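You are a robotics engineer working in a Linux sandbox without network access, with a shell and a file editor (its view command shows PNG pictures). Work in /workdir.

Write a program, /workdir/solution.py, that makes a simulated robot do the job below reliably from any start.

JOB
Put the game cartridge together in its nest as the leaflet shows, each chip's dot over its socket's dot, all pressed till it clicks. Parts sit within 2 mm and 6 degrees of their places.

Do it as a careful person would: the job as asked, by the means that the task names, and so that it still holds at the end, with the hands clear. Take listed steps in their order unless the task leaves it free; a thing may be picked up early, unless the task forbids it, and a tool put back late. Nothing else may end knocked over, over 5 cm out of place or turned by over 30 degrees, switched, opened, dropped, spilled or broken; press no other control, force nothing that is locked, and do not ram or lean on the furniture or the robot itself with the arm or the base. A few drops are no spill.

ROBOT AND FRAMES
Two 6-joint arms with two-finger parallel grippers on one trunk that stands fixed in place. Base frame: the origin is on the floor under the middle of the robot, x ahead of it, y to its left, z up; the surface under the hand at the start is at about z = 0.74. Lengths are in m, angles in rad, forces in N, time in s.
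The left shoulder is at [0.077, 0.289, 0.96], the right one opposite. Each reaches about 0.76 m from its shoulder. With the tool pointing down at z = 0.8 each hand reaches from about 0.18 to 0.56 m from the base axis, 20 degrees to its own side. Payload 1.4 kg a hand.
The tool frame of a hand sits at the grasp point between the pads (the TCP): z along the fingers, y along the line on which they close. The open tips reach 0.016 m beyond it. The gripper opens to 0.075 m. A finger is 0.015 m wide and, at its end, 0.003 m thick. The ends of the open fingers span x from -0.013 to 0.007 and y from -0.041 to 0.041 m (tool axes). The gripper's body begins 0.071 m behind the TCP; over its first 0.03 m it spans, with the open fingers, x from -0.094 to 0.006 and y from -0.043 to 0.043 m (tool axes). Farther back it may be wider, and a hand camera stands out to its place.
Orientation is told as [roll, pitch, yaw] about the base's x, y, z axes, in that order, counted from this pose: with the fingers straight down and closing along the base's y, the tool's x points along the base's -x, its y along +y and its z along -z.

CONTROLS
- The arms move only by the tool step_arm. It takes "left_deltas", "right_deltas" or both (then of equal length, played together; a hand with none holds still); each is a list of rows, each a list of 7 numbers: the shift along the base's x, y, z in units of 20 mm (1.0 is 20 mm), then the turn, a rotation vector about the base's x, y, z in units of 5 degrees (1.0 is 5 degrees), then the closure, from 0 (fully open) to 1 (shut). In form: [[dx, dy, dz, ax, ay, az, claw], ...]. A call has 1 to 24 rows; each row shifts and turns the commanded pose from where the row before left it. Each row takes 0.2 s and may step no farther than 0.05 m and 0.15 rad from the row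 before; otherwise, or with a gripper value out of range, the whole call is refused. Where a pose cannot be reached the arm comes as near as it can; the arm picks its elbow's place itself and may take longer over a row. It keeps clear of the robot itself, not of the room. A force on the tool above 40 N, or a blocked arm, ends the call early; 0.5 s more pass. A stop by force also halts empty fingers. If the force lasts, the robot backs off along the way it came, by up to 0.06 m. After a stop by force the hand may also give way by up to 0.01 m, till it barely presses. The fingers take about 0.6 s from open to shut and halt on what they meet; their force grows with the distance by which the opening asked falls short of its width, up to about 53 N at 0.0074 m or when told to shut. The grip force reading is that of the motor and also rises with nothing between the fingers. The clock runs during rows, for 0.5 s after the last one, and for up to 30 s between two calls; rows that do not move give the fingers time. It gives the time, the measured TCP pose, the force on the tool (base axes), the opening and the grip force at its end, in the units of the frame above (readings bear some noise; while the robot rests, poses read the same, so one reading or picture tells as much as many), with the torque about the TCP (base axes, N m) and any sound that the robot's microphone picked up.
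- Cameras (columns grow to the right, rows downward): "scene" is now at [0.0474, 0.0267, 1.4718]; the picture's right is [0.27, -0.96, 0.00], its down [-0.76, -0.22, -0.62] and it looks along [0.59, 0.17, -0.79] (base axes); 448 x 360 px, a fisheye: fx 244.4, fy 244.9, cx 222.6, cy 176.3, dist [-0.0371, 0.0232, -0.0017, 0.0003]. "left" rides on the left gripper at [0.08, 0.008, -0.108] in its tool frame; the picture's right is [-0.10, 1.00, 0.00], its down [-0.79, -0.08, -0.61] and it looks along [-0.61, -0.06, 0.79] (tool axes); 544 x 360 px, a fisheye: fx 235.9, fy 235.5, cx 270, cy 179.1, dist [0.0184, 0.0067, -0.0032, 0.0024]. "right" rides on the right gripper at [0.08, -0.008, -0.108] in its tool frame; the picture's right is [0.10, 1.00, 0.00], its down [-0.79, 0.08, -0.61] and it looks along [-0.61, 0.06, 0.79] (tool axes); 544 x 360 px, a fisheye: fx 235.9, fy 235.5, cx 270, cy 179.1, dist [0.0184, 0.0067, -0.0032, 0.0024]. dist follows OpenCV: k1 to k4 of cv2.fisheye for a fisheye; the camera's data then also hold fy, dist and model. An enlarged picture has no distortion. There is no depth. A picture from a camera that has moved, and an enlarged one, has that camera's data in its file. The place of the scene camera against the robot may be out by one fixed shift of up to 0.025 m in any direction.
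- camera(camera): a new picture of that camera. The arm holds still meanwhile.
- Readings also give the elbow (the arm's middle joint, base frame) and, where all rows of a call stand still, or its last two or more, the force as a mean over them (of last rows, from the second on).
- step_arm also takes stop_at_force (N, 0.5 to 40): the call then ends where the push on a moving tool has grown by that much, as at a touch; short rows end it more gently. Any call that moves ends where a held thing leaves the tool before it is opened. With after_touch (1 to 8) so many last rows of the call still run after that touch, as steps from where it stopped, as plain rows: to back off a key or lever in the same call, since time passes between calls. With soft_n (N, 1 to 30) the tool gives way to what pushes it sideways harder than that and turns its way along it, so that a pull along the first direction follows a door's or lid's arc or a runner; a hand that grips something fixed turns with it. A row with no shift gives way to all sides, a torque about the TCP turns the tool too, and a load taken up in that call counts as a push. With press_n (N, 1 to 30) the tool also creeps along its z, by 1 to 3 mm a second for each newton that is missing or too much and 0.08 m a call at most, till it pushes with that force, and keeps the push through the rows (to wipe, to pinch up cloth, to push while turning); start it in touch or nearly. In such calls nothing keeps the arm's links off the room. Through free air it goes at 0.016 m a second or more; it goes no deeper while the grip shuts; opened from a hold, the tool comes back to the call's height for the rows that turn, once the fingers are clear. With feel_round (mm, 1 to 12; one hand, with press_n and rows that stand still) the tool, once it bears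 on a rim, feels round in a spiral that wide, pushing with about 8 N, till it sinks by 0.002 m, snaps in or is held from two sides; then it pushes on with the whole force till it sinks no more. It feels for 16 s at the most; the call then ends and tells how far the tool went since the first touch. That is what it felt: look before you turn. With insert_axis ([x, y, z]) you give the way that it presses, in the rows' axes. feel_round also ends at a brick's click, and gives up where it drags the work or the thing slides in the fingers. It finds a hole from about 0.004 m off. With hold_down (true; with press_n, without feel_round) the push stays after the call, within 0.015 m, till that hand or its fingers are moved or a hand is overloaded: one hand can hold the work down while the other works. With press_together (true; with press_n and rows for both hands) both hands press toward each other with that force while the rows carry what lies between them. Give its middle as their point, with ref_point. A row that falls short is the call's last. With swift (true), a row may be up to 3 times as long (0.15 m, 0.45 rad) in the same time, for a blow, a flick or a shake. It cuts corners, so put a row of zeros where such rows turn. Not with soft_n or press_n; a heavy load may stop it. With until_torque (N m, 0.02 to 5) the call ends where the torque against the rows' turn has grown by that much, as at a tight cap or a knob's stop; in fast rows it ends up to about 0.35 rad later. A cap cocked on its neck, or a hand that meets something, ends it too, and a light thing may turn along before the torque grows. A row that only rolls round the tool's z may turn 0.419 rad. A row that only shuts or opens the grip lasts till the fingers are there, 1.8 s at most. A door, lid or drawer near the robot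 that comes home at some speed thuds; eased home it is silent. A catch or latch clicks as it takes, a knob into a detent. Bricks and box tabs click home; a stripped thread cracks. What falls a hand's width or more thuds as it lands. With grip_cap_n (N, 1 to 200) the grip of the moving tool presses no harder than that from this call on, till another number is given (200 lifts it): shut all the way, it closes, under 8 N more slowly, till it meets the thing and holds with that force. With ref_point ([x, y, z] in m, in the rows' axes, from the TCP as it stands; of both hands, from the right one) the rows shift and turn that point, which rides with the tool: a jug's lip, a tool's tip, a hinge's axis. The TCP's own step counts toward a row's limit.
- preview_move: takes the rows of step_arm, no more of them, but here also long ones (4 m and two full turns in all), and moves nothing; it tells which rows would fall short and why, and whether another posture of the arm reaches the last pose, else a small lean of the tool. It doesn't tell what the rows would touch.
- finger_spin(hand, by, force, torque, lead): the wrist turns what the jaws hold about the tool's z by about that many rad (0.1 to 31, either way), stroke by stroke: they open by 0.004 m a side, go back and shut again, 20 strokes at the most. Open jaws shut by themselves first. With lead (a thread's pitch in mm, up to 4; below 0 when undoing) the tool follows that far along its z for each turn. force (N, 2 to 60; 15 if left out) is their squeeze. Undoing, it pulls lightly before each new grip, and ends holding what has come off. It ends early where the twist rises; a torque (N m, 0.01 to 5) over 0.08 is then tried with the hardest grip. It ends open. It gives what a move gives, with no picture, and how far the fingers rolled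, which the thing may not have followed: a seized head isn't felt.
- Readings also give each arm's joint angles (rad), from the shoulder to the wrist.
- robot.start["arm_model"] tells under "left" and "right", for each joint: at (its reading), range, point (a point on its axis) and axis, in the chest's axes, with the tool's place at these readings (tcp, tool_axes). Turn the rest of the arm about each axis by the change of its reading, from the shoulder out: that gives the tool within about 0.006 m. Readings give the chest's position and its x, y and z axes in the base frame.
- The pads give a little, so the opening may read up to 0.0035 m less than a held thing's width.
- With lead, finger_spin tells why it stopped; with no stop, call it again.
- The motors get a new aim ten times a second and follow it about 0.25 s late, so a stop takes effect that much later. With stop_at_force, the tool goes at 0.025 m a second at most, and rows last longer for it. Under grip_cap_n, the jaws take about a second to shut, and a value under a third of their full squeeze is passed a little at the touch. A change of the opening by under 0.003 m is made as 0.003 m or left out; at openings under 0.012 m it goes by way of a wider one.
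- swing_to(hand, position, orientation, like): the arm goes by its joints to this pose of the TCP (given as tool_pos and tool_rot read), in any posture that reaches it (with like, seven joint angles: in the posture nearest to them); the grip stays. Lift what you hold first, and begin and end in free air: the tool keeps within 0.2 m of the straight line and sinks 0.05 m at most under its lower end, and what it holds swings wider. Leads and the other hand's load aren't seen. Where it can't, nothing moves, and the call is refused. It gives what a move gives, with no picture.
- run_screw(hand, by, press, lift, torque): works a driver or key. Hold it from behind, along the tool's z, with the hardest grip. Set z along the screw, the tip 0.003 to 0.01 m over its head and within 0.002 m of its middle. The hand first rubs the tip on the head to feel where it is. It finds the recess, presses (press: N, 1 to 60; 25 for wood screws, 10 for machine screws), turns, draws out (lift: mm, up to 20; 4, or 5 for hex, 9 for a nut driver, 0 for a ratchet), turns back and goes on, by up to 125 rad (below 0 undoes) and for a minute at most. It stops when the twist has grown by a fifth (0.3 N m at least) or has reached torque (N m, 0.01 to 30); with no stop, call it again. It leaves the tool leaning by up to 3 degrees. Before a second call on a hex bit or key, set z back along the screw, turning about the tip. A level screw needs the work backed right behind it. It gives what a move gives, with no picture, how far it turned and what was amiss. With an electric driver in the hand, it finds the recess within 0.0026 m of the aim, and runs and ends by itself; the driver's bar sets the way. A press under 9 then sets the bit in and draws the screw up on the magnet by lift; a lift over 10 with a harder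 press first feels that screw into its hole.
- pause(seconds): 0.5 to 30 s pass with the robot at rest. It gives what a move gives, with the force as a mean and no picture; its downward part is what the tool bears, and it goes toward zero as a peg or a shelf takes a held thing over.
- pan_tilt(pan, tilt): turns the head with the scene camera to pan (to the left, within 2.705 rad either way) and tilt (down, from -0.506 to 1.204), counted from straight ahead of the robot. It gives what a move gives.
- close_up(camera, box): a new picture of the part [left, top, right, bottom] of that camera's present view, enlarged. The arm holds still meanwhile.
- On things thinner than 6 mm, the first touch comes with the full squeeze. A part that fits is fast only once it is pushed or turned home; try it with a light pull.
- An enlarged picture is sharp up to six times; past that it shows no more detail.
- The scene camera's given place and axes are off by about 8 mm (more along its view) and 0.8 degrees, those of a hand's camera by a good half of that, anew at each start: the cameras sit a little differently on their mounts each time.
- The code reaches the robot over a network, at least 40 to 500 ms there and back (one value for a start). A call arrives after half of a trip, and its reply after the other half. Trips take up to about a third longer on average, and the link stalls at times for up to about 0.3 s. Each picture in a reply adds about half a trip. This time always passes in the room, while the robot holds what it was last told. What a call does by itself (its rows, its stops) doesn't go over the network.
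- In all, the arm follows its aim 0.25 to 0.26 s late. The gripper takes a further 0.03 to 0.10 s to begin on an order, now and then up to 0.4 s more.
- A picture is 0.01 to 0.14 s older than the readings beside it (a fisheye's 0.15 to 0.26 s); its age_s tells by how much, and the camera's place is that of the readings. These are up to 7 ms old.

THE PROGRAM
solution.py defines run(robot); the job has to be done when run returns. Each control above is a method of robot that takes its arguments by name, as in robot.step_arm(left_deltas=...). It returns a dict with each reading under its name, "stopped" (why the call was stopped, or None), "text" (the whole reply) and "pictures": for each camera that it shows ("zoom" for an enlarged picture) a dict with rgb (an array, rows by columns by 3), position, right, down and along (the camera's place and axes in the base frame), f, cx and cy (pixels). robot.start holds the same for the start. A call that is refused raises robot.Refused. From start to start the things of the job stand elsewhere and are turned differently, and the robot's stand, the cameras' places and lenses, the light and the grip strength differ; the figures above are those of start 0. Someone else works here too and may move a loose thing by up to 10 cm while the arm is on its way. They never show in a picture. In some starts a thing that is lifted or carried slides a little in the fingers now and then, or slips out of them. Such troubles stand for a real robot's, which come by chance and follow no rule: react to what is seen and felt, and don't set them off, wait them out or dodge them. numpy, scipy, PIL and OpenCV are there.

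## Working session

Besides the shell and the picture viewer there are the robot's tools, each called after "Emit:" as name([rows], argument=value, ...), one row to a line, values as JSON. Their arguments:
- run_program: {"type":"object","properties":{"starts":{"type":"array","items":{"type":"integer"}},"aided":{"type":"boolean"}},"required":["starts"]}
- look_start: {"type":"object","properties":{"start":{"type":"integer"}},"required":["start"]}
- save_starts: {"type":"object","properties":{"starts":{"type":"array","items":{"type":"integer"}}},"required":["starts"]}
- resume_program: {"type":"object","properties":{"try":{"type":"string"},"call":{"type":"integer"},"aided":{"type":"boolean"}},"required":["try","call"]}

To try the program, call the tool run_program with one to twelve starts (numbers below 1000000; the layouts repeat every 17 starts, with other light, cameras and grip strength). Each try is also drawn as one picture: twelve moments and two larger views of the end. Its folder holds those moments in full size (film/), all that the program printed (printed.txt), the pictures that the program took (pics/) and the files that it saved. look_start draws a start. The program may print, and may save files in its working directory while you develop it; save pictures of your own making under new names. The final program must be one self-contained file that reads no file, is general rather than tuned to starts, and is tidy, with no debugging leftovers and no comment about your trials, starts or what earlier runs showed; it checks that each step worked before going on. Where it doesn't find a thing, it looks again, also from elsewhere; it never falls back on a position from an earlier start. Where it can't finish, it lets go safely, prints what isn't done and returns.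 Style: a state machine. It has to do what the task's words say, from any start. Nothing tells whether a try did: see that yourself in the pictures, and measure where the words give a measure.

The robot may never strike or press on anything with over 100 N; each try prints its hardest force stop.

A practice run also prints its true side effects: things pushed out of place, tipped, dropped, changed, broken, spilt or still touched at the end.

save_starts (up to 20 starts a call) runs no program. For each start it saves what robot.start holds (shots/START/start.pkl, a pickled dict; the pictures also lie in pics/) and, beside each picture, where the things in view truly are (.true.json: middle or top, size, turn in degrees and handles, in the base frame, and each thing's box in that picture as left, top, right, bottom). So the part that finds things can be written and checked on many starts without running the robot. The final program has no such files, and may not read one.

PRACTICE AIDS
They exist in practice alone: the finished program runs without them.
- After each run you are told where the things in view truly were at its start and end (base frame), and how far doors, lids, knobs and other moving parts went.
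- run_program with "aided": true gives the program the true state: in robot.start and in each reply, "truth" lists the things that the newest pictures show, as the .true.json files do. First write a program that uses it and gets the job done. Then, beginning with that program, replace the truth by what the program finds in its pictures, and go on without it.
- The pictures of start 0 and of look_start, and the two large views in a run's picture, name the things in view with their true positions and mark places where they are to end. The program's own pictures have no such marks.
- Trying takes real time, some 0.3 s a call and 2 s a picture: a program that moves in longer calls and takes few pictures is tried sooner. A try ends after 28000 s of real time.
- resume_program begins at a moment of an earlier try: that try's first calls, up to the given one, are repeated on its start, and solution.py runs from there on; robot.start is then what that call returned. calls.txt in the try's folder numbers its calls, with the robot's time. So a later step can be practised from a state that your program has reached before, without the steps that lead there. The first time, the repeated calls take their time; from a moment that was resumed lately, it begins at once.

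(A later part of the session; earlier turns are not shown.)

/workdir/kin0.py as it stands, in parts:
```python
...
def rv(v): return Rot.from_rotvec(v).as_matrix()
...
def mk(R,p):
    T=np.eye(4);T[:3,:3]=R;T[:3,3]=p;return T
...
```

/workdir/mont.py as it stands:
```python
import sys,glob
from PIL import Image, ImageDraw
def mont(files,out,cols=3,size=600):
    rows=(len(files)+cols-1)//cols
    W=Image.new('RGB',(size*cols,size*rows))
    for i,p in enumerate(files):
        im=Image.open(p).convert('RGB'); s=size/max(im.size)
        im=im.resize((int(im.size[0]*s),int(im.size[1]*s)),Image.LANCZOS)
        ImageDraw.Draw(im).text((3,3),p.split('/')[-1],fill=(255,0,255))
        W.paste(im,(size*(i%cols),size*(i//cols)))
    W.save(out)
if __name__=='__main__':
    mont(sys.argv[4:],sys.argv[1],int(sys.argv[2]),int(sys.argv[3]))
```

Emit:
run_program(starts=[0,10], aided=true)

```text
start 0: the program ran to its end; ended at 46 s after 53 calls; force stops 0; side effects: none; picture: runs/004_start0/film.png
truly, at the start (base frame, m): cartridge board middle [0.395, 0.15, 0.763], turned 90.0 degrees; game chip middle [0.41, -0.115, 0.762], turned -90.0 degrees; save chip middle [0.34, -0.115, 0.762], turned 90.0 degrees; lock chip middle [0.27, -0.115, 0.762], turned 0.0 degrees; coin cell middle [0.375, -0.18, 0.759], turned -90.0 degrees; tin shield middle [0.305, -0.18, 0.759], turned -90.0 degrees; cartridge front shell middle [0.231, 0.008, 0.754], turned 46.0 degrees; cartridge back shell middle [0.36, 0.01, 0.76], turned -90.0 degrees; teal job tray middle [0.325, 0.01, 0.767], turned -90.0 degrees; leaflet middle [0.58, 0.01, 0.873], turned -90.0 degrees
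truly, at the end (base frame, m): cartridge board middle [0.395, 0.15, 0.763], turned 90.0 degrees; game chip middle [0.41, -0.115, 0.762], turned -90.0 degrees; save chip middle [0.34, -0.115, 0.762], turned 90.0 degrees; lock chip middle [0.27, -0.115, 0.762], turned 0.0 degrees; coin cell middle [0.375, -0.18, 0.759], turned -90.0 degrees; tin shield middle [0.305, -0.18, 0.759], turned -90.0 degrees; cartridge front shell middle [0.231, 0.008, 0.754], turned 46.0 degrees; cartridge back shell middle [0.36, 0.01, 0.76], turned -90.0 degrees; teal job tray middle [0.325, 0.01, 0.767], turned -90.0 degrees; leaflet middle [0.58, 0.01, 0.873], turned -90.0 degrees
[0.3  0.36 0.95] err [ 0.3 -1.3  2.4] [0.1 0.5 1.2] F [0.8, -0.1, 1.3] None t 2.4
right [ 0.41  -0.115  0.817] err [1.  2.2 1.6] [-0.3 -1.7 -0.2] F [-5.0, -1.3, -0.9] None t 4.4
right [ 0.37  -0.115  0.817] err [-3.1 -5.1 -5.1] [-1.   1.   0.4] F [2.9, 1.7, -0.8] None t 5.9
right [ 0.3   -0.115  0.817] err [-4.  -5.9 -4.1] [-1.3  2.   0.8] F [3.6, 1.2, -1.4] None t 7.6
right [ 0.335 -0.18   0.815] err [-4.4  2.  -3.3] [-0.1  0.7 -1.2] F [-1.6, 0.0, -0.8] None t 9.0
right [ 0.405 -0.18   0.815] err [3.6 6.1 3.4] [ 0.9 -2.  -0.5] F [-5.0, -0.5, 0.1] None t 10.4
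right [0.39  0.01  0.815] err [  7.  -16.9   5.7] [ 0.9 -2.   1. ] F [-2.5, -1.9, -0.2] None t 12.6
right [ 0.41  -0.115  0.817] err [-15.9 -19.1  -9.1] [-0.6  4.2 -0.2] F [2.3, 0.2, -0.4] None t 14.5
right [ 0.34  -0.115  0.817] err [ -3.4 -19.7  -5.4] [-0.5  1.7  1.3] F [3.2, 1.3, -0.5] None t 15.9
right [ 0.27  -0.115  0.817] err [  3.7 -13.6  -0. ] [0.5 0.1 1.3] F [2.8, 1.3, -0.6] None t 17.5
right [ 0.305 -0.18   0.815] err [ -0.8 -17.   -1.5] [-0.7  0.6 -1.5] F [2.6, 1.9, -0.1] None t 18.9
right [ 0.375 -0.18   0.815] err [ -3.3 -16.3   0.2] [-0.1 -0.3 -0.4] F [-2.7, -0.6, 0.8] None t 20.4
right [0.36  0.01  0.815] err [  0.5 -16.5   3.4] [ 1.2 -0.6  1.1] F [-3.2, -4.0, 1.2] None t 22.7
right [ 0.4203 -0.0868  0.817 ] err [  1.  -14.1   4.3] [ 0.7 -1.7 -1.9] F [-4.6, -1.6, 0.5] None t 25.5
right [ 0.3503 -0.0868  0.817 ] err [ -0.4 -22.4  -5.4] [-1.2  1.3  0.7] F [3.0, 1.4, -0.9] None t 26.9
right [ 0.2803 -0.0868  0.817 ] err [  0.  -22.6  -3.3] [-1.1  1.1  0.8] F [2.2, 2.4, -0.3] None t 28.6
right [ 0.3153 -0.1518  0.815 ] err [ -2.  -19.   -3.2] [-0.7  0.8 -1.4] F [2.5, 2.3, -1.6] None t 30.0
right [ 0.3853 -0.1518  0.815 ] err [  2.7 -15.2   3.2] [ 0.6 -1.6 -0.7] F [-4.5, -1.0, 0.3] None t 31.4
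right [0.3703 0.0382 0.815 ] err [  4.4 -15.5   4.4] [ 1.8 -1.4  0.9] F [-3.2, -4.0, 1.2] None t 33.6
right [ 0.425 -0.141  0.817] err [ -4.7 -16.7  -7.9] [-0.7  1.2  2.2] F [3.7, 1.5, -1.0] None t 37.9
right [ 0.355 -0.141  0.817] err [ -3.9 -21.7  -3.4] [-0.9  1.6  0.6] F [3.4, 0.0, -0.7] None t 39.3
right [ 0.285 -0.141  0.817] err [ -2.4 -20.7  -0.9] [-0.8  1.1  0.7] F [1.9, -0.4, -0.3] None t 40.9
right [ 0.32  -0.206  0.815] err [ -4.6 -16.5   0.3] [-0.6 -0.1 -1.3] F [-2.9, 0.5, 0.8] None t 42.3
right [ 0.39  -0.206  0.815] err [  4.2 -14.7   1.7] [-0.3 -2.  -0.2] F [-2.5, 0.6, 0.1] None t 43.8
right [ 0.375 -0.016  0.815] err [  1.3 -16.    2.2] [ 0.8 -1.4  1.3] F [-3.3, -1.8, 0.9] None t 46.0

start 10: the program ran to its end; ended at 48 s after 51 calls; force stops 0; side effects: none; picture: runs/004_start10/film.png
truly, at the start (base frame, m): cartridge board middle [0.445, 0.25, 0.763], turned 90.0 degrees; game chip middle [0.46, -0.015, 0.762], turned -90.0 degrees; save chip middle [0.39, -0.015, 0.762], turned 90.0 degrees; lock chip middle [0.32, -0.015, 0.762], turned 0.0 degrees; coin cell middle [0.425, -0.08, 0.759], turned -90.0 degrees; tin shield middle [0.355, -0.08, 0.759], turned -90.0 degrees; cartridge front shell middle [0.309, 0.304, 0.754], turned -36.0 degrees; white parts box inner wall middle [0.322, -0.6, 0.741], turned to 0.0 degrees (shut 90.0, open 0.0); white parts box wall top middle [0.322, -0.625, 0.741], turned to -0.0 degrees (shut 90.0, open 0.0); teal job tray middle [0.375, 0.11, 0.767], turned -90.0 degrees; cartridge back shell middle [0.41, 0.11, 0.76], turned -90.0 degrees; white parts box front wall middle [0.322, -0.651, 0.741], turned to -0.0 degrees (shut 90.0, open 0.0); white parts box right front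 ear middle [0.213, -0.648, 0.741], turned to -0.0 degrees (shut 90.0, open 0.0); white parts box left front ear middle [0.431, -0.648, 0.741], turned to -0.0 degrees (shut 90.0, open 0.0); leaflet middle [0.63, 0.11, 0.873], turned -90.0 degrees; white parts box middle [0.322, -0.75, 0.741], turned -180.0 degrees
truly, at the end (base frame, m): cartridge board middle [0.445, 0.25, 0.763], turned 90.0 degrees; game chip middle [0.46, -0.015, 0.762], turned -90.0 degrees; save chip middle [0.39, -0.015, 0.762], turned 90.0 degrees; lock chip middle [0.32, -0.015, 0.762], turned 0.0 degrees; coin cell middle [0.425, -0.08, 0.759], turned -90.0 degrees; tin shield middle [0.355, -0.08, 0.759], turned -90.0 degrees; cartridge front shell middle [0.29, 0.239, 0.754], turned -33.0 degrees; teal job tray middle [0.375, 0.11, 0.767], turned -90.0 degrees; cartridge back shell middle [0.41, 0.11, 0.76], turned -90.0 degrees; white parts box inner wall middle [0.322, -0.6, 0.741], turned to 0.0 degrees (shut 90.0, open 0.0); white parts box wall top middle [0.322, -0.625, 0.741], turned to -0.0 degrees (shut 90.0, open 0.0); white parts box front wall middle [0.322, -0.651, 0.741], turned to -0.0 degrees (shut 90.0, open 0.0); white parts box right front ear middle [0.213, -0.648, 0.741], turned to -0.0 degrees (shut 90.0, open 0.0); leaflet middle [0.63, 0.11, 0.873], turned -90.0 degrees; white parts box left front ear middle [0.431, -0.648, 0.741], turned to -0.0 degrees (shut 90.0, open 0.0); white parts box middle [0.322, -0.75, 0.741], turned -180.0 degrees
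truly, parts that move: white parts box inner wall turns from 90 (shut) to 0 (open) degrees: 0 at the start, 0 to 0 on the way, 0 at the end; white parts box wall top turns from 90 (shut) to 0 (open) degrees: -0 at the start, -0 to -0 on the way, -0 at the end; white parts box front wall turns from 90 (shut) to 0 (open) degrees: -0 at the start, -0 to -0 on the way, -0 at the end; white parts box right front ear turns from 90 (shut) to 0 (open) degrees: -0 at the start, -0 to -0 on the way, -0 at the end; white parts box left front ear turns from 90 (shut) to 0 (open) degrees: -0 at the start, -0 to -0 on the way, -0 at the end
[0.41 0.11 0.76]
right [ 0.3  -0.36  0.95] err [-2.1 -3.4 -1.7] [-0.   1.3  1.1] F [3.5, -1.5, 1.3] None t 1.0
left [0.435 0.25  0.817] err [ 2.7 -3.4  1.4] [ 0.6 -1.3  0.1] F [-5.3, 0.6, -0.4] None t 3.4
left [0.43  0.11  0.815] err [ 5.4 -0.4  6.2] [-0.6 -2.1 -1.3] F [-6.2, 2.9, 0.4] None t 5.6
left [0.329 0.304 0.809] err [-4.3 -3.9 -2.3] [-0.3  1.9  1.5] F [4.5, 0.1, -1.5] None t 8.0
left [0.425 0.25  0.817] err [-8.2  1.9 -6.5] [-0.2  3.5 -0.9] F [3.2, 0.4, -1.1] None t 9.9
left [0.39  0.11  0.815] err [-0.3 -1.9  1.7] [-1.2 -0.3 -1.8] F [-3.0, 2.5, 0.9] None t 12.1
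left [0.289 0.304 0.809] err [-0.2 -0.3 -2.5] [0.3 1.3 1.8] F [2.2, -0.7, -0.2] None t 14.5
left [0.425 0.25  0.817] err [-6.9  0.7 -3.5] [-0.1  1.7 -1. ] F [-1.9, 1.6, 0.9] None t 16.3
left [0.39  0.11  0.815] err [ 1.2 -4.5  3.3] [-1.1 -0.5 -2. ] F [-1.8, 2.3, 1.2] None t 18.2
left [0.455  0.2673 0.817 ] err [6.7 3.4 2.7] [ 1.3 -2.5 -1.4] F [-4.1, 0.9, 0.4] None t 20.8
left [0.42   0.1273 0.815 ] err [-2.3  1.5 -4.3] [ 0.4  0.6 -1.7] F [2.0, -0.9, -0.6] None t 23.0
left [0.319  0.3213 0.809 ] err [-1.8 -1.2 -4. ] [0.3 1.4 1.4] F [3.3, 0.0, -0.3] None t 25.4
left [0.4485 0.2303 0.817 ] err [0.2 0.3 2.8] [-0.2 -1.   2.5] F [-3.4, 0.6, 0.7] None t 29.9
left [0.4135 0.0903 0.815 ] err [ 2.9 -2.6  3.8] [-0.8 -0.8 -1.4] F [-3.7, 2.5, 0.1] None t 32.1
left [0.3125 0.2843 0.809 ] err [-2.8 -2.2 -2.9] [0.6 1.6 1.1] F [2.4, -1.4, -0.7] None t 34.5
left [0.4415 0.2697 0.817 ] err [1.8 3.3 0.1] [ 2.4 -0.8  0.7] F [-2.0, 0.0, 0.3] None t 36.3
left [0.4065 0.1297 0.815 ] err [-3.1 -0.9 -7.2] [-0.3  1.4 -1.6] F [2.9, -0.9, -1.1] None t 38.1
left [0.3055 0.3237 0.809 ] err [ 4.4  1.  -5.8] [0.7 0.8 1.5] F [2.2, 0.6, -0.6] None t 40.6
left [0.4321 0.2347 0.817 ] err [ 1.  -6.1 -0.4] [-1.8 -0.8  1.4] F [-2.8, 0.7, 0.5] None t 43.0
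left [0.3971 0.0947 0.815 ] err [ 2.5 -2.   0.8] [-1.  -0.7 -1.3] F [-3.1, 1.6, 0.2] None t 45.2
left [0.2961 0.2887 0.809 ] err [-3.6 -0.6 -1.8] [0.4 1.4 1.4] F [1.5, -0.7, -0.3] None t 47.7
```

```bash
cd /workdir; python3 -c "
import pickle
o=pickle.load(open('runs/004_start0/out.pkl','rb'))
print(o['log'][6][3]['text'])
print([ (i,p['tag']) for i,p in enumerate(o['pics'])])
o=pickle.load(open('runs/004_start10/out.pkl','rb'))
print([ (i,p['tag']) for i,p in enumerate(o['pics'])])
print(set(l for x in o['log'] for l in [k.split(':')[0] for k in x[3]['text'].split('\n')]))
"; ls -la --time-style=full-iso runs/004_start*/out.pkl; python3 mont.py v/a.png 5 380 $(ls runs/004_start10/pics/*zoom.png | head -30)
```

```text
time_s: 12.6
left_tool_pos: [0.3007, 0.3601, 0.952]
left_tool_rot: [0.002, 0.007, 0.002]
left_wrist_force: [0.9, -0.3, 0.2]
left_moment: [0.03, -0.02, 0.04]
left_gripper_width: 0.0751
left_finger_force: 0.1
left_joint angles: [-0.206, 0.084, 0.0, 1.852, 1.213, 1.574, -0.204]
left_elbow: [0.1009, 0.3089, 1.223]
right_tool_pos: [0.397, -0.0069, 0.8207]
right_tool_rot: [0.016, 0.227, 0.021]
right_wrist_force: [-2.5, -1.9, -0.2]
right_moment: [-0.04, -0.02, 0.08]
right_gripper_width: 0.0751
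right_finger_force: 0.0
right_joint angles: [0.611, 1.248, 0.0, 0.557, 1.518, 1.431, 0.579]
right_elbow: [0.2812, -0.1451, 1.0439]
right hand out of reach, approached as far as the arm can: row 7 (row 7: joint 4 at its end (1 is at the shoulder); short by 0.017 m and 0.0 rad)
right joints allow a turn about the tool's z of: [1.396, 0.0]
chest position: [-0.0002, 0.0, 0.9601]
chest axes: [[1.0, 0.0, 0.0], [0.0, 1.0, 0.0], [0.0, 0.0, 1.0]]
head pan, tilt: [0.278, 0.904]
[(0, 'game_0_-15'), (1, 'save_0_-15'), (2, 'save_0_-15'), (3, 'lock_0_-15'), (4, 'shield_0_-15'), (5, 'coin_0_-15'), (6, 'nest_0_-15'), (7, 'game_0_25'), (8, 'save_0_25'), (9, 'save_0_25'), (10, 'lock_0_25'), (11, 'shield_0_25'), (12, 'coin_0_25'), (13, 'nest_0_25'), (14, 'game_70_0'), (15, 'save_70_0'), (16, 'save_70_0'), (17, 'lock_70_0'), (18, 'shield_70_0'), (19, 'coin_70_0'), (20, 'nest_70_0'), (21, 'game_-60_0'), (22, 'save_-60_0'), (23, 'save_-60_0'), (24, 'lock_-60_0'), (25, 'shield_-60_0'), (26, 'coin_-60_0'), (27, 'nest_-60_0')]
[(0, 'board_0_-15'), (1, 'board-1_0_-15'), (2, 'board1_0_-15'), (3, 'nest_0_-15'), (4, 'front_0_-15'), (5, 'board_0_25'), (6, 'board-1_0_25'), (7, 'board1_0_25'), (8, 'nest_0_25'), (9, 'front_0_25'), (10, 'board_0_42'), (11, 'nest_0_42'), (12, 'board_60_0'), (13, 'board-1_60_0'), (14, 'board1_60_0'), (15, 'nest_60_0'), (16, 'front_60_0'), (17, 'board_-80_0'), (18, 'board-1_-80_0'), (19, 'board1_-80_0'), (20, 'nest_-80_0'), (21, 'front_-80_0'), (22, 'board_-80_35'), (23, 'nest_-80_35'), (24, 'front_-80_35'), (25, 'board_-130_0'), (26, 'board-1_-130_0'), (27, 'board1_-130_0'), (28, 'nest_-130_0'), (29, 'front_-130_0')]
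{'chest position', 'left_gripper_width', 'left_joint angles', 'right_tool_pos', 'right_elbow', 'right_wrist_force', "left joints allow a turn about the tool's z of", 'left_tool_pos', 'left_elbow', 'head pan, tilt', 'right_tool_rot', 'left_wrist_force', 'chest axes', 'left_tool_rot', 'right_moment', "right joints allow a turn about the tool's z of", 'left_finger_force', 'right_finger_force', 'right_joint angles', 'right_gripper_width', 'left_moment', 'time_s'}
-rw-r--r-- 1 agent agent 26666285 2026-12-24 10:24:14.759635689 +0000 runs/004_start0/out.pkl
-rw-r--r-- 1 agent agent 28498242 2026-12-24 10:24:19.867635904 +0000 runs/004_start10/out.pkl
```

View /workdir/v/a.png

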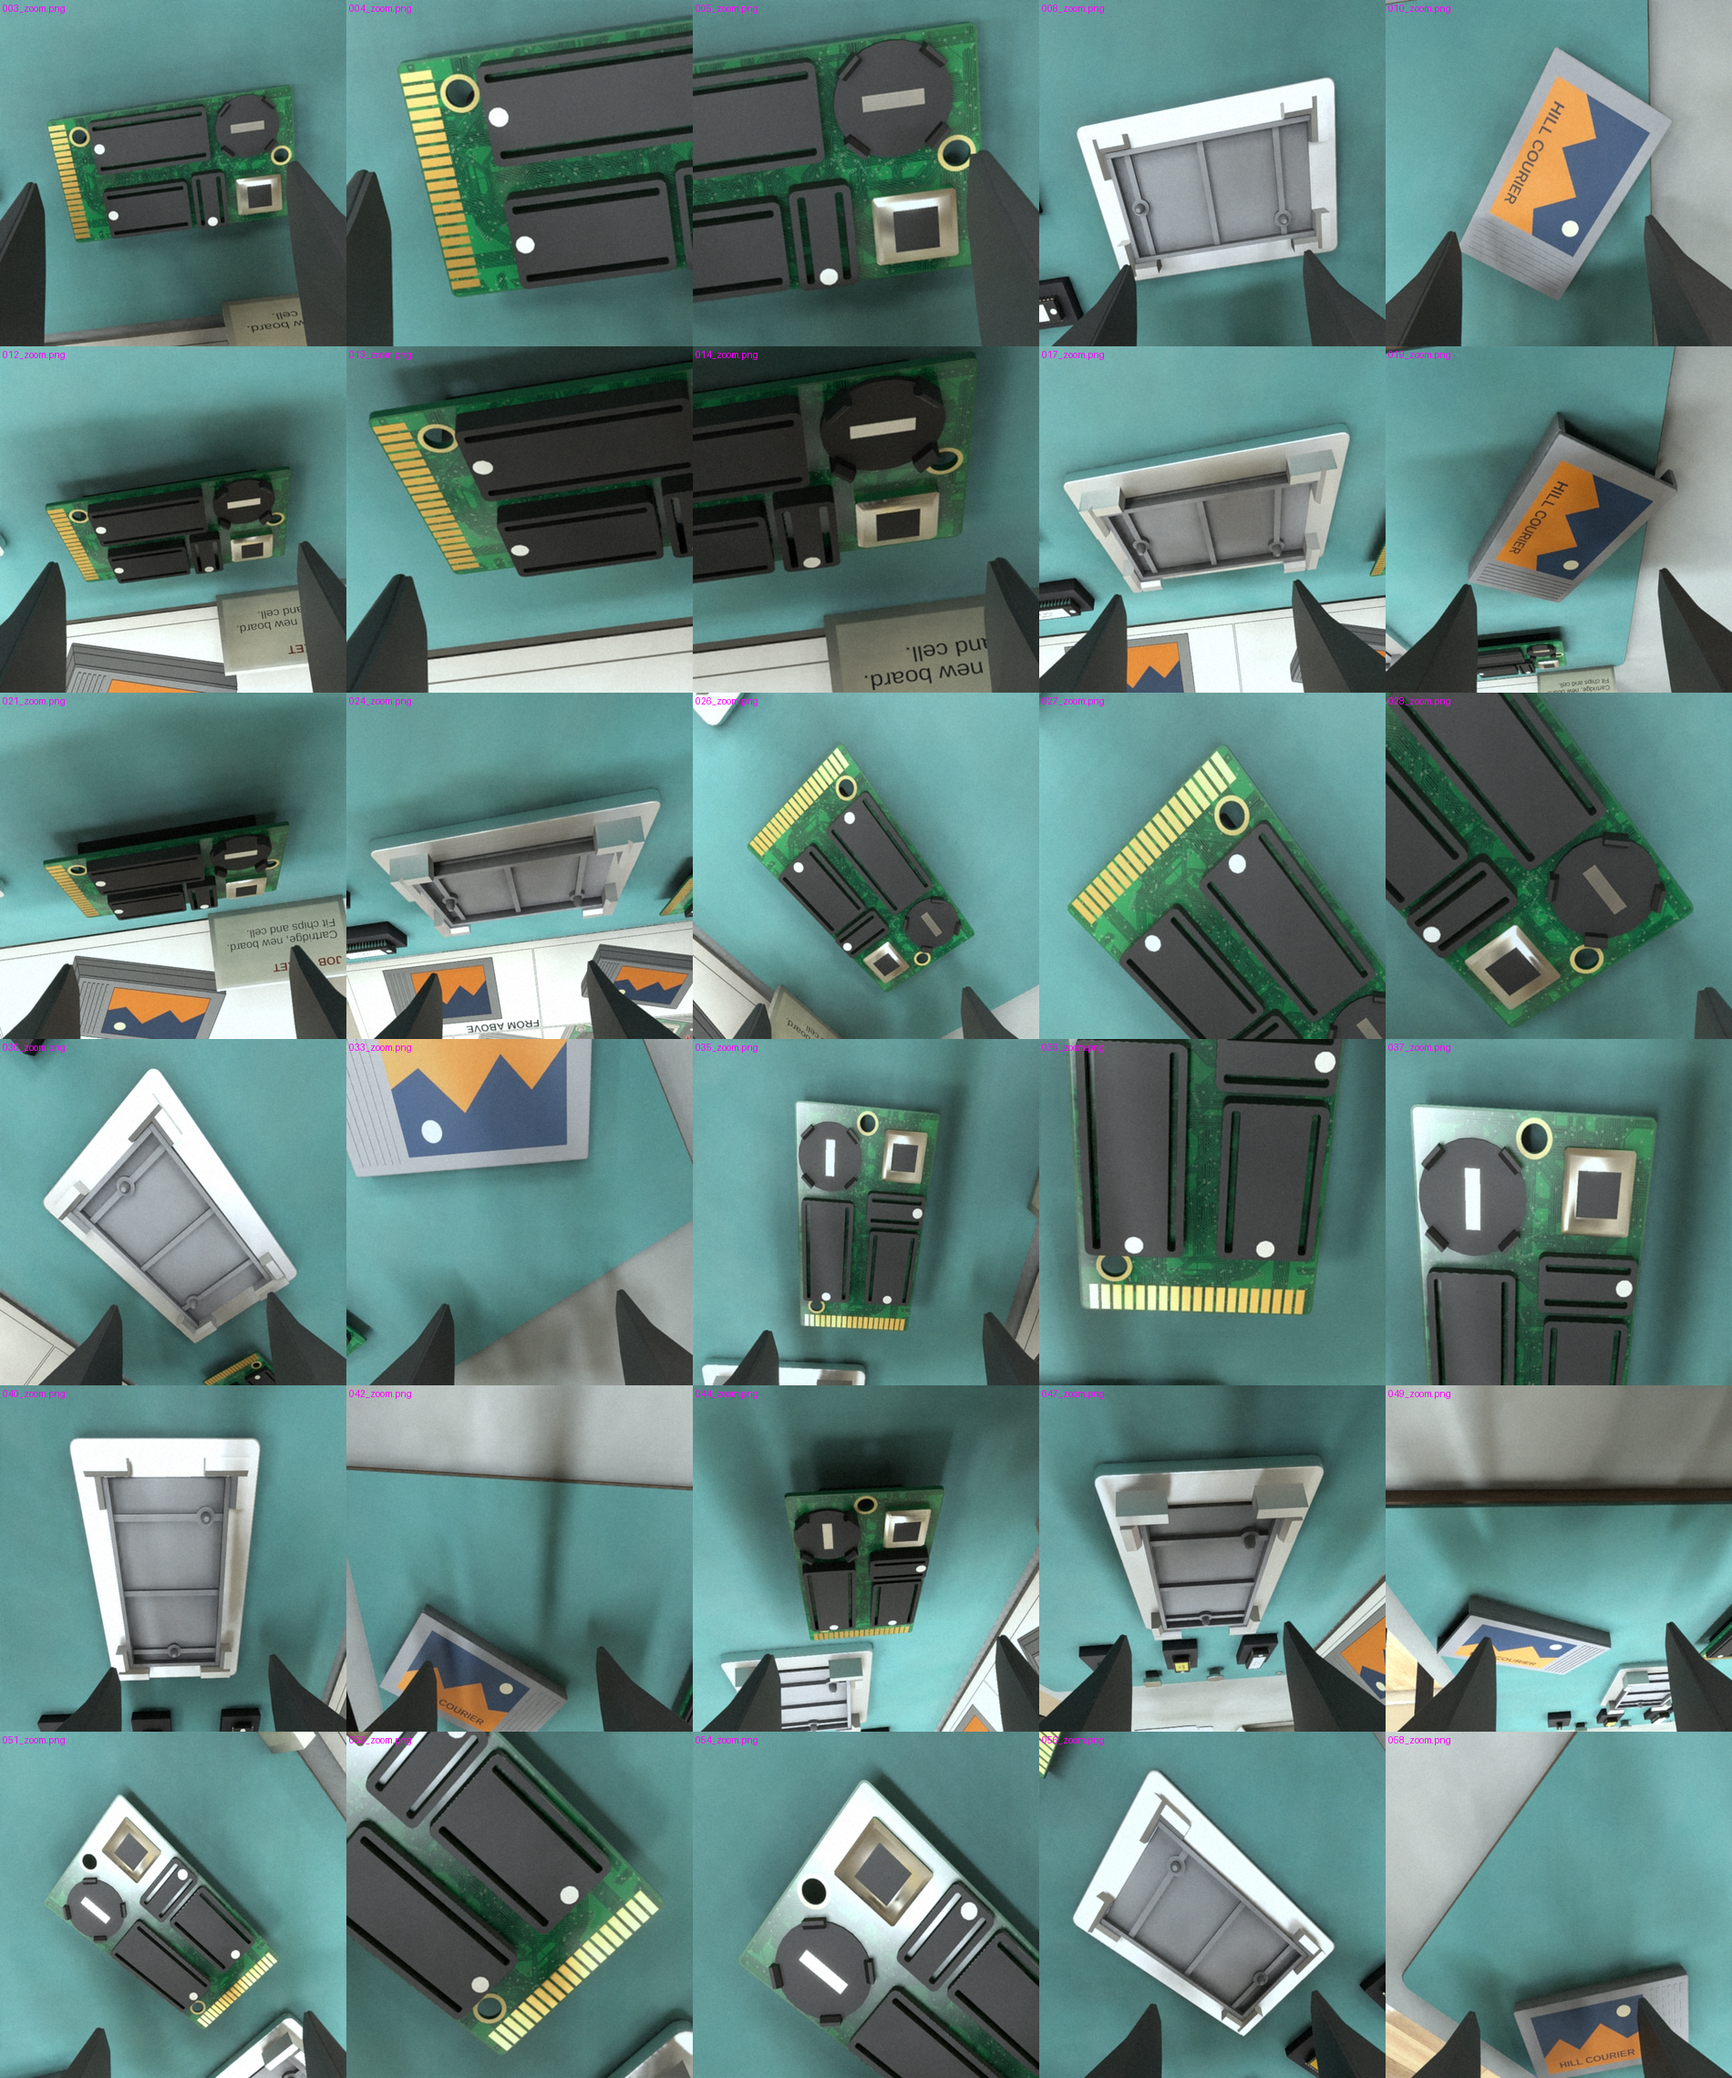

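```bash
cd /workdir; f=($(ls runs/004_start0/pics/*zoom.png)); python3 mont.py v/a.png 5 380 $(for i in 0 1 3 4 5 7 8 10 11 12 14 15 17 18 19 21 22 24 25 26; do echo ${f[$i]}; done)
```

```text
(no output)
```

View /workdir/v/a.png

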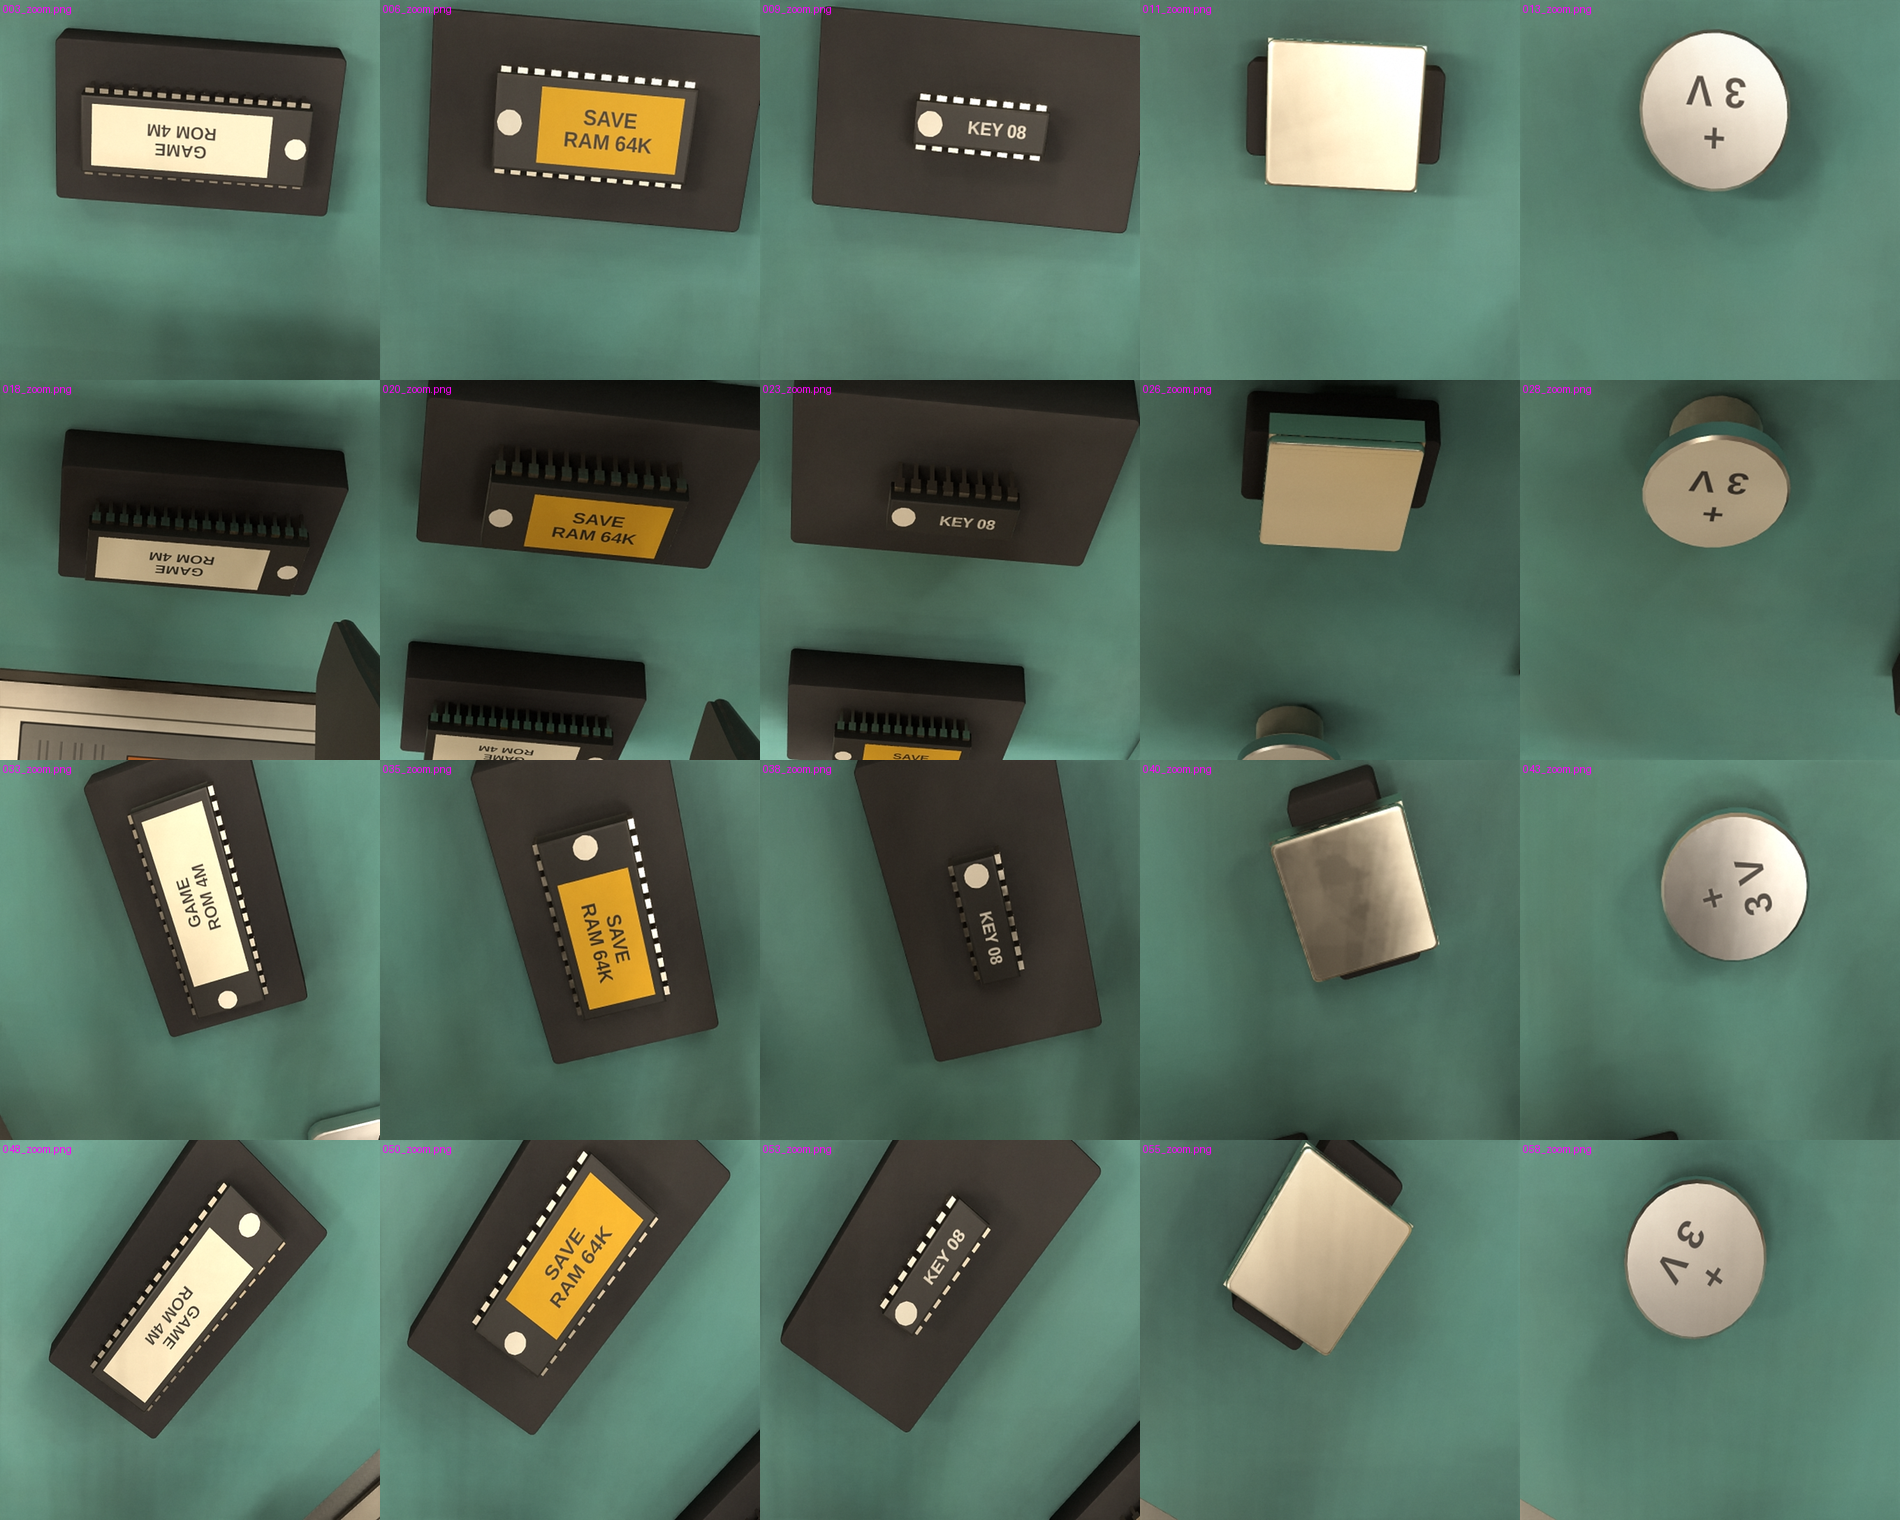

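```bash
cd /workdir; f=($(ls runs/004_start10/pics/*zoom.png)); python3 mont.py v/a.png 2 1088 ${f[3]} ${f[11]} ${f[20]} ${f[23]}
```

```text
(no output)
```

View /workdir/v/a.png

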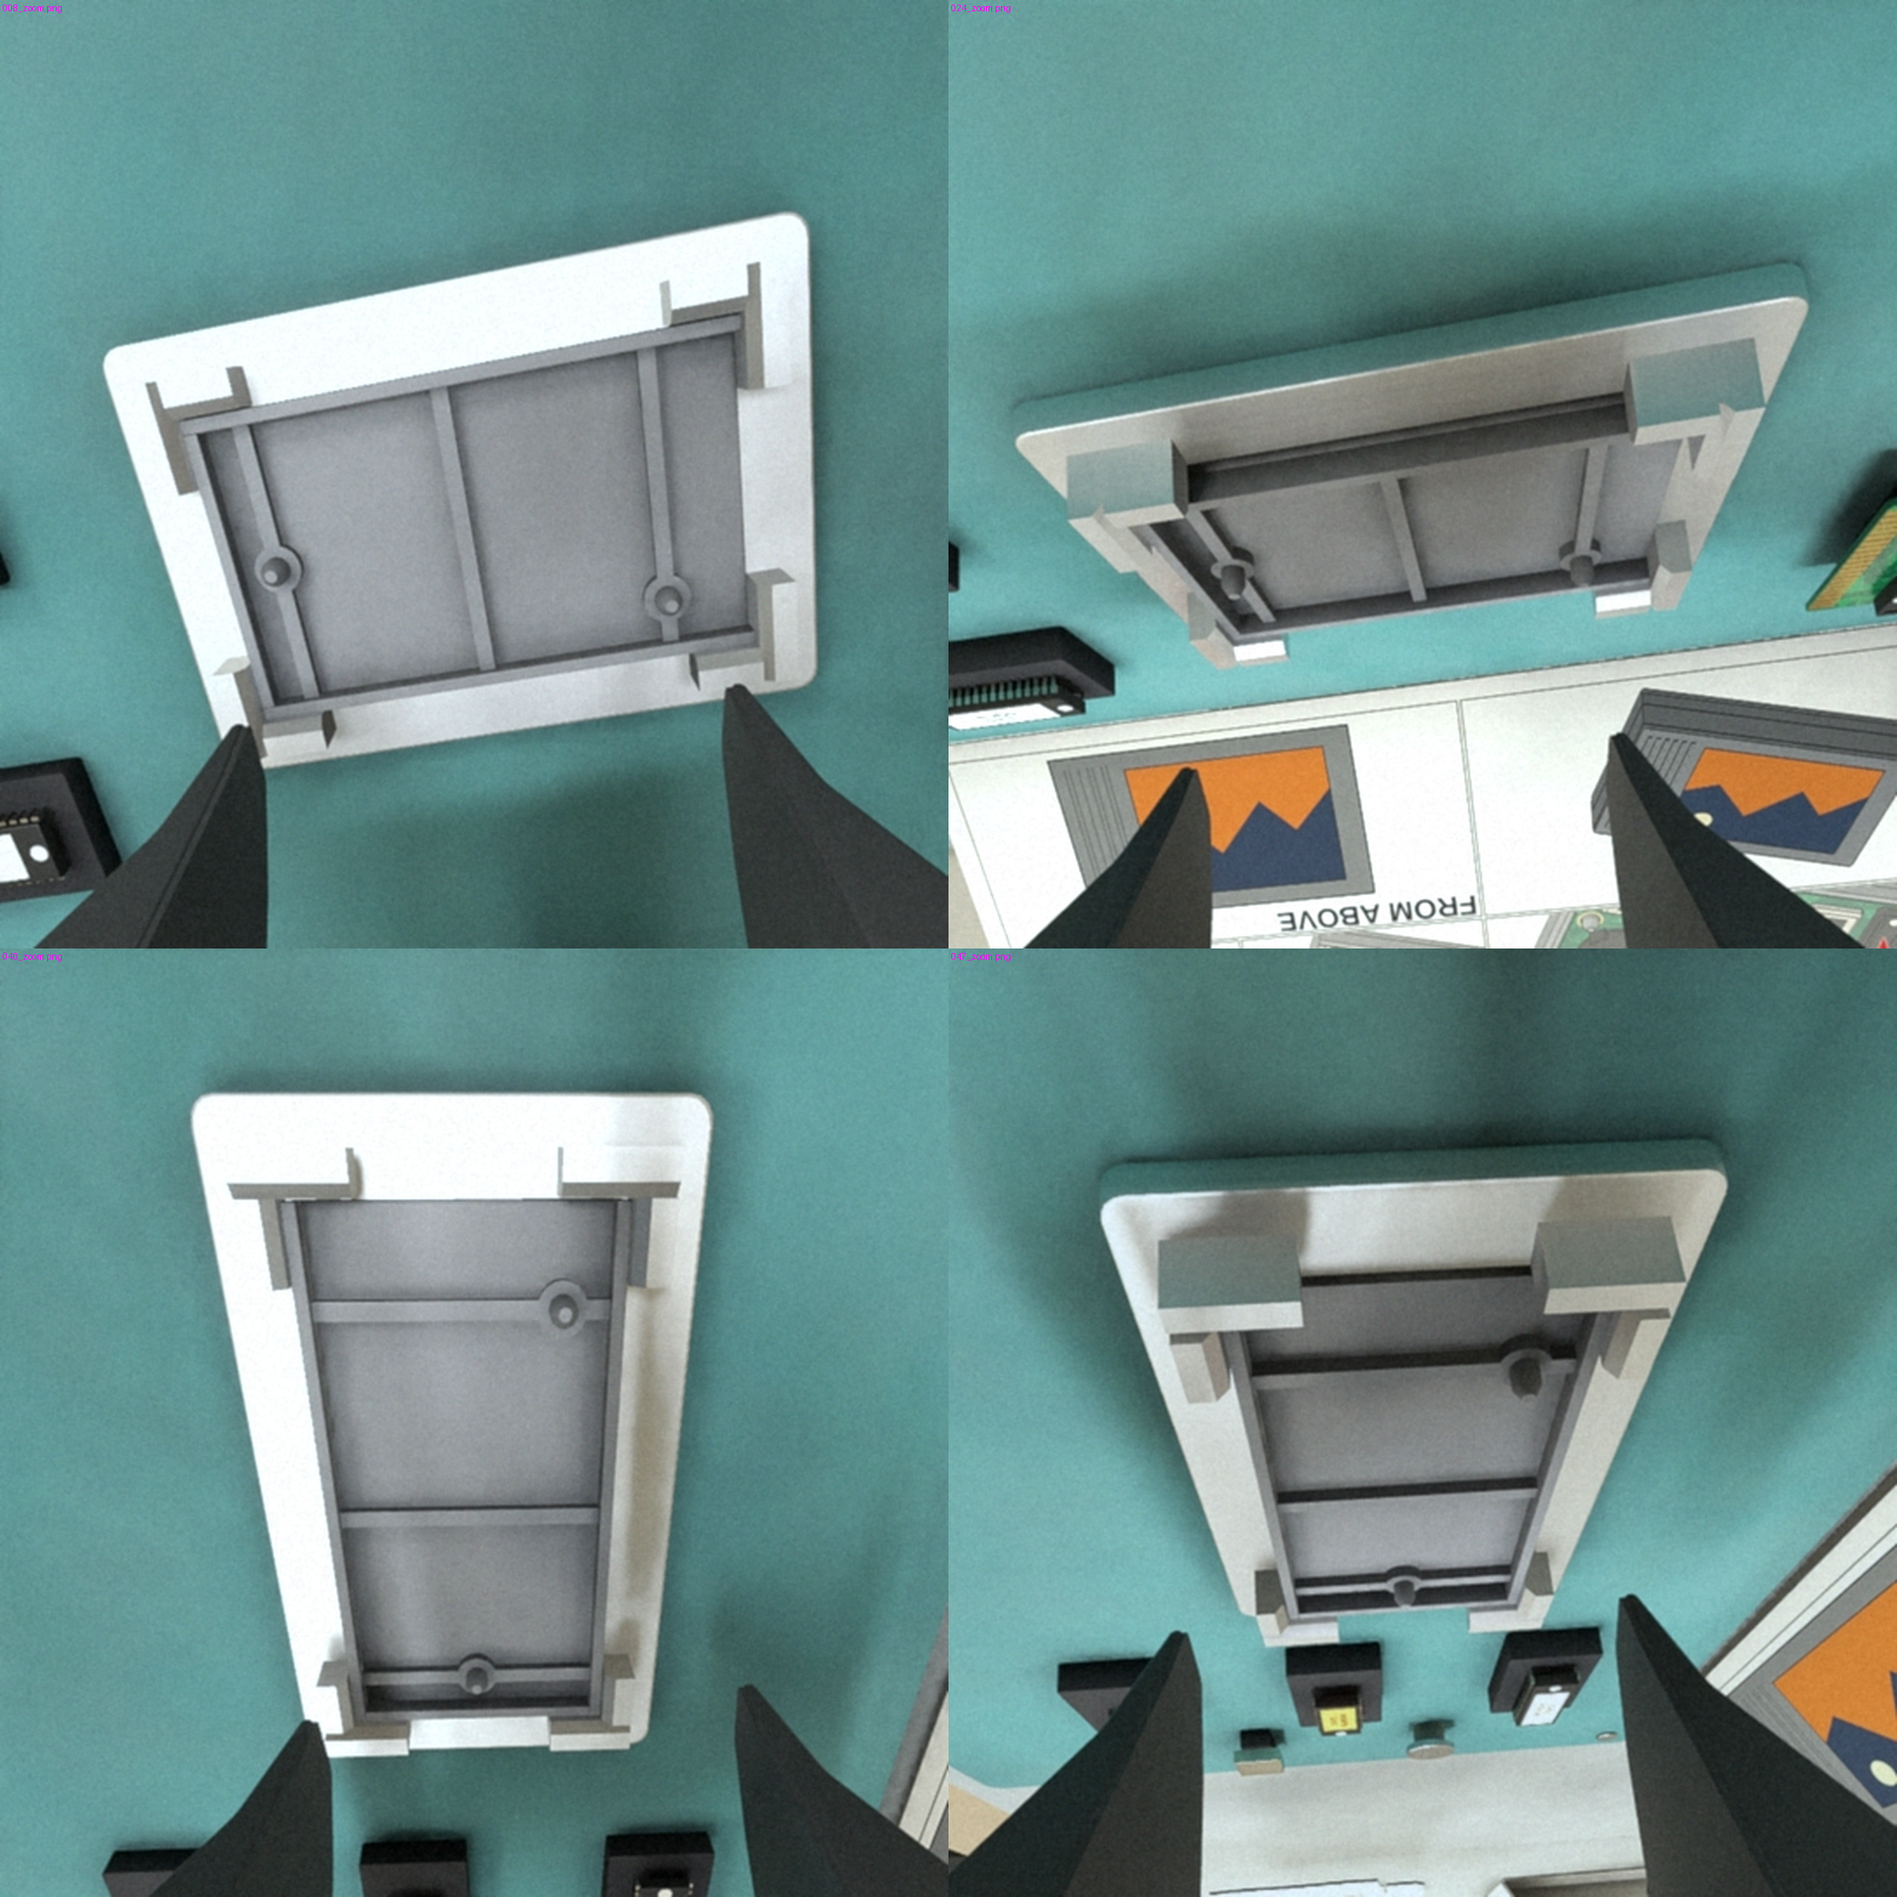

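```bash
cd /workdir; cat > dv.py <<'E'
import numpy as np, cv2, pickle
from kin0 import rv,lg,mk
def load(run): return pickle.load(open(f'runs/{run}/out.pkl','rb'))
def campose(p):
    from scipy.spatial.transform import Rotation as Rot
    return mk(Rot.from_matrix(np.c_[p['right'],p['down'],p['along']]).as_matrix(),np.array(p['position'])*1e3)
def proj(p,C,X):
    x=(X-C[:3,3])@C[:3,:3];return x[...,:2]/x[...,2:]*p['f']+[p['cx'],p['cy']]
def pnp(p,X,U):
    K=np.array([[p['f'],0,p['cx']],[0,p['f'],p['cy']],[0,0,1]])
    ok,r,t=cv2.solvePnP(np.array(X,float),np.array(U,float),K,None,flags=cv2.SOLVEPNP_SQPNP)
    return np.linalg.inv(mk(rv(r.ravel()),t.ravel()))
def rect(p,C,z,hx,hy,s=10,c=(0,0),grid=5,gamma=1):
    "top view: up=+x, left=+y"
    v,u=np.mgrid[0:int(2*hx*s),0:int(2*hy*s)]
    X=np.dstack([c[0]+hx-v/s,c[1]+hy-u/s,0*u+z]);U=proj(p,C,X).astype(np.float32)
    im=cv2.remap(p['rgb'],U[...,0],U[...,1],cv2.INTER_CUBIC)
    im=(255*(im/255.)**gamma).astype(np.uint8)
    if grid:
        o=im.copy()
        for x in range(-100,101,grid):
            a=int(round((c[0]+hx-x)*s));b=int(round((c[1]+hy-x)*s))
            cv2.line(o,(0,a),(9999,a),(255,0,255),1);cv2.line(o,(b,0),(b,9999),(255,0,255),1)
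        im=cv2.addWeighted(im,.65,o,.35,0)
        for x in range(-100,101,grid):
            a=int(round((c[0]+hx-x)*s));b=int(round((c[1]+hy-x)*s))
            cv2.putText(im,str(x),(2,a-2),0,.45,(255,255,0));cv2.putText(im,str(x),(b+2,12),0,.45,(255,255,0))
    return im
def save(n,im): cv2.imwrite(f'v/{n}.png',im[...,::-1])
E
python3 -c "
from dv import *
o=load('004_start10');P=o['pics']
p=P[3]['pic'];k=544/966
U=np.array([(187,430),(752,318),(768,655),(272,728)])*k
C=pnp(p,[(-29,-50,761),(-29,50,761),(29,50,761),(29,-50,761)],U)
print(C,campose(p))
a=rect(p,C,761,48,70,10)
p=P[0]['pic'];k=544/350
U=np.array([(49,121),(297,86),(297,221),(77,245)])*k
C=pnp(p,[(25.5,45,761.6),(25.5,-45,761.6),(-25.5,-45,761.6),(-25.5,45,761.6)],U)
print(C,campose(p))
b=rect(p,C,761.6,30,50,14,gamma=.7)
save('a',np.vstack([a,b]))
"
```

```text
[[ 1.73023627e-01  8.86348646e-01  4.29475148e-01 -2.92381943e+01]
 [ 9.82624331e-01 -1.25605559e-01 -1.36647973e-01  1.86887519e+01]
 [-6.71732794e-02  4.45656057e-01 -8.92680474e-01  9.44837600e+02]
 [ 0.00000000e+00  0.00000000e+00  0.00000000e+00  1.00000000e+00]] [[ 1.10662318e-01  9.05588556e-01  4.09466994e-01  3.80400000e+02]
 [ 9.93480083e-01 -8.94338557e-02 -7.07029696e-02  1.18800000e+02]
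 [-2.74075881e-02  4.14621457e-01 -9.09581151e-01  9.45600000e+02]
 [ 0.00000000e+00  0.00000000e+00  0.00000000e+00  1.00000000e+00]]
[[-1.31304036e-01 -9.05109495e-01 -4.04395909e-01  5.72537373e+01]
 [-9.91143147e-01  1.11685230e-01  7.18447762e-02 -4.63949672e+00]
 [-1.98623392e-02  4.10247743e-01 -9.11757795e-01  9.47472868e+02]
 [ 0.00000000e+00  0.00000000e+00  0.00000000e+00  1.00000000e+00]] [[ 9.23974853e-02  9.11394911e-01  4.01026209e-01  3.84600000e+02]
 [ 9.95646339e-01 -7.95944184e-02 -4.85087249e-02  2.53600000e+02]
 [-1.22911571e-02  4.03762361e-01 -9.14781331e-01  9.43600000e+02]
 [ 0.00000000e+00  0.00000000e+00  0.00000000e+00  1.00000000e+00]]
```

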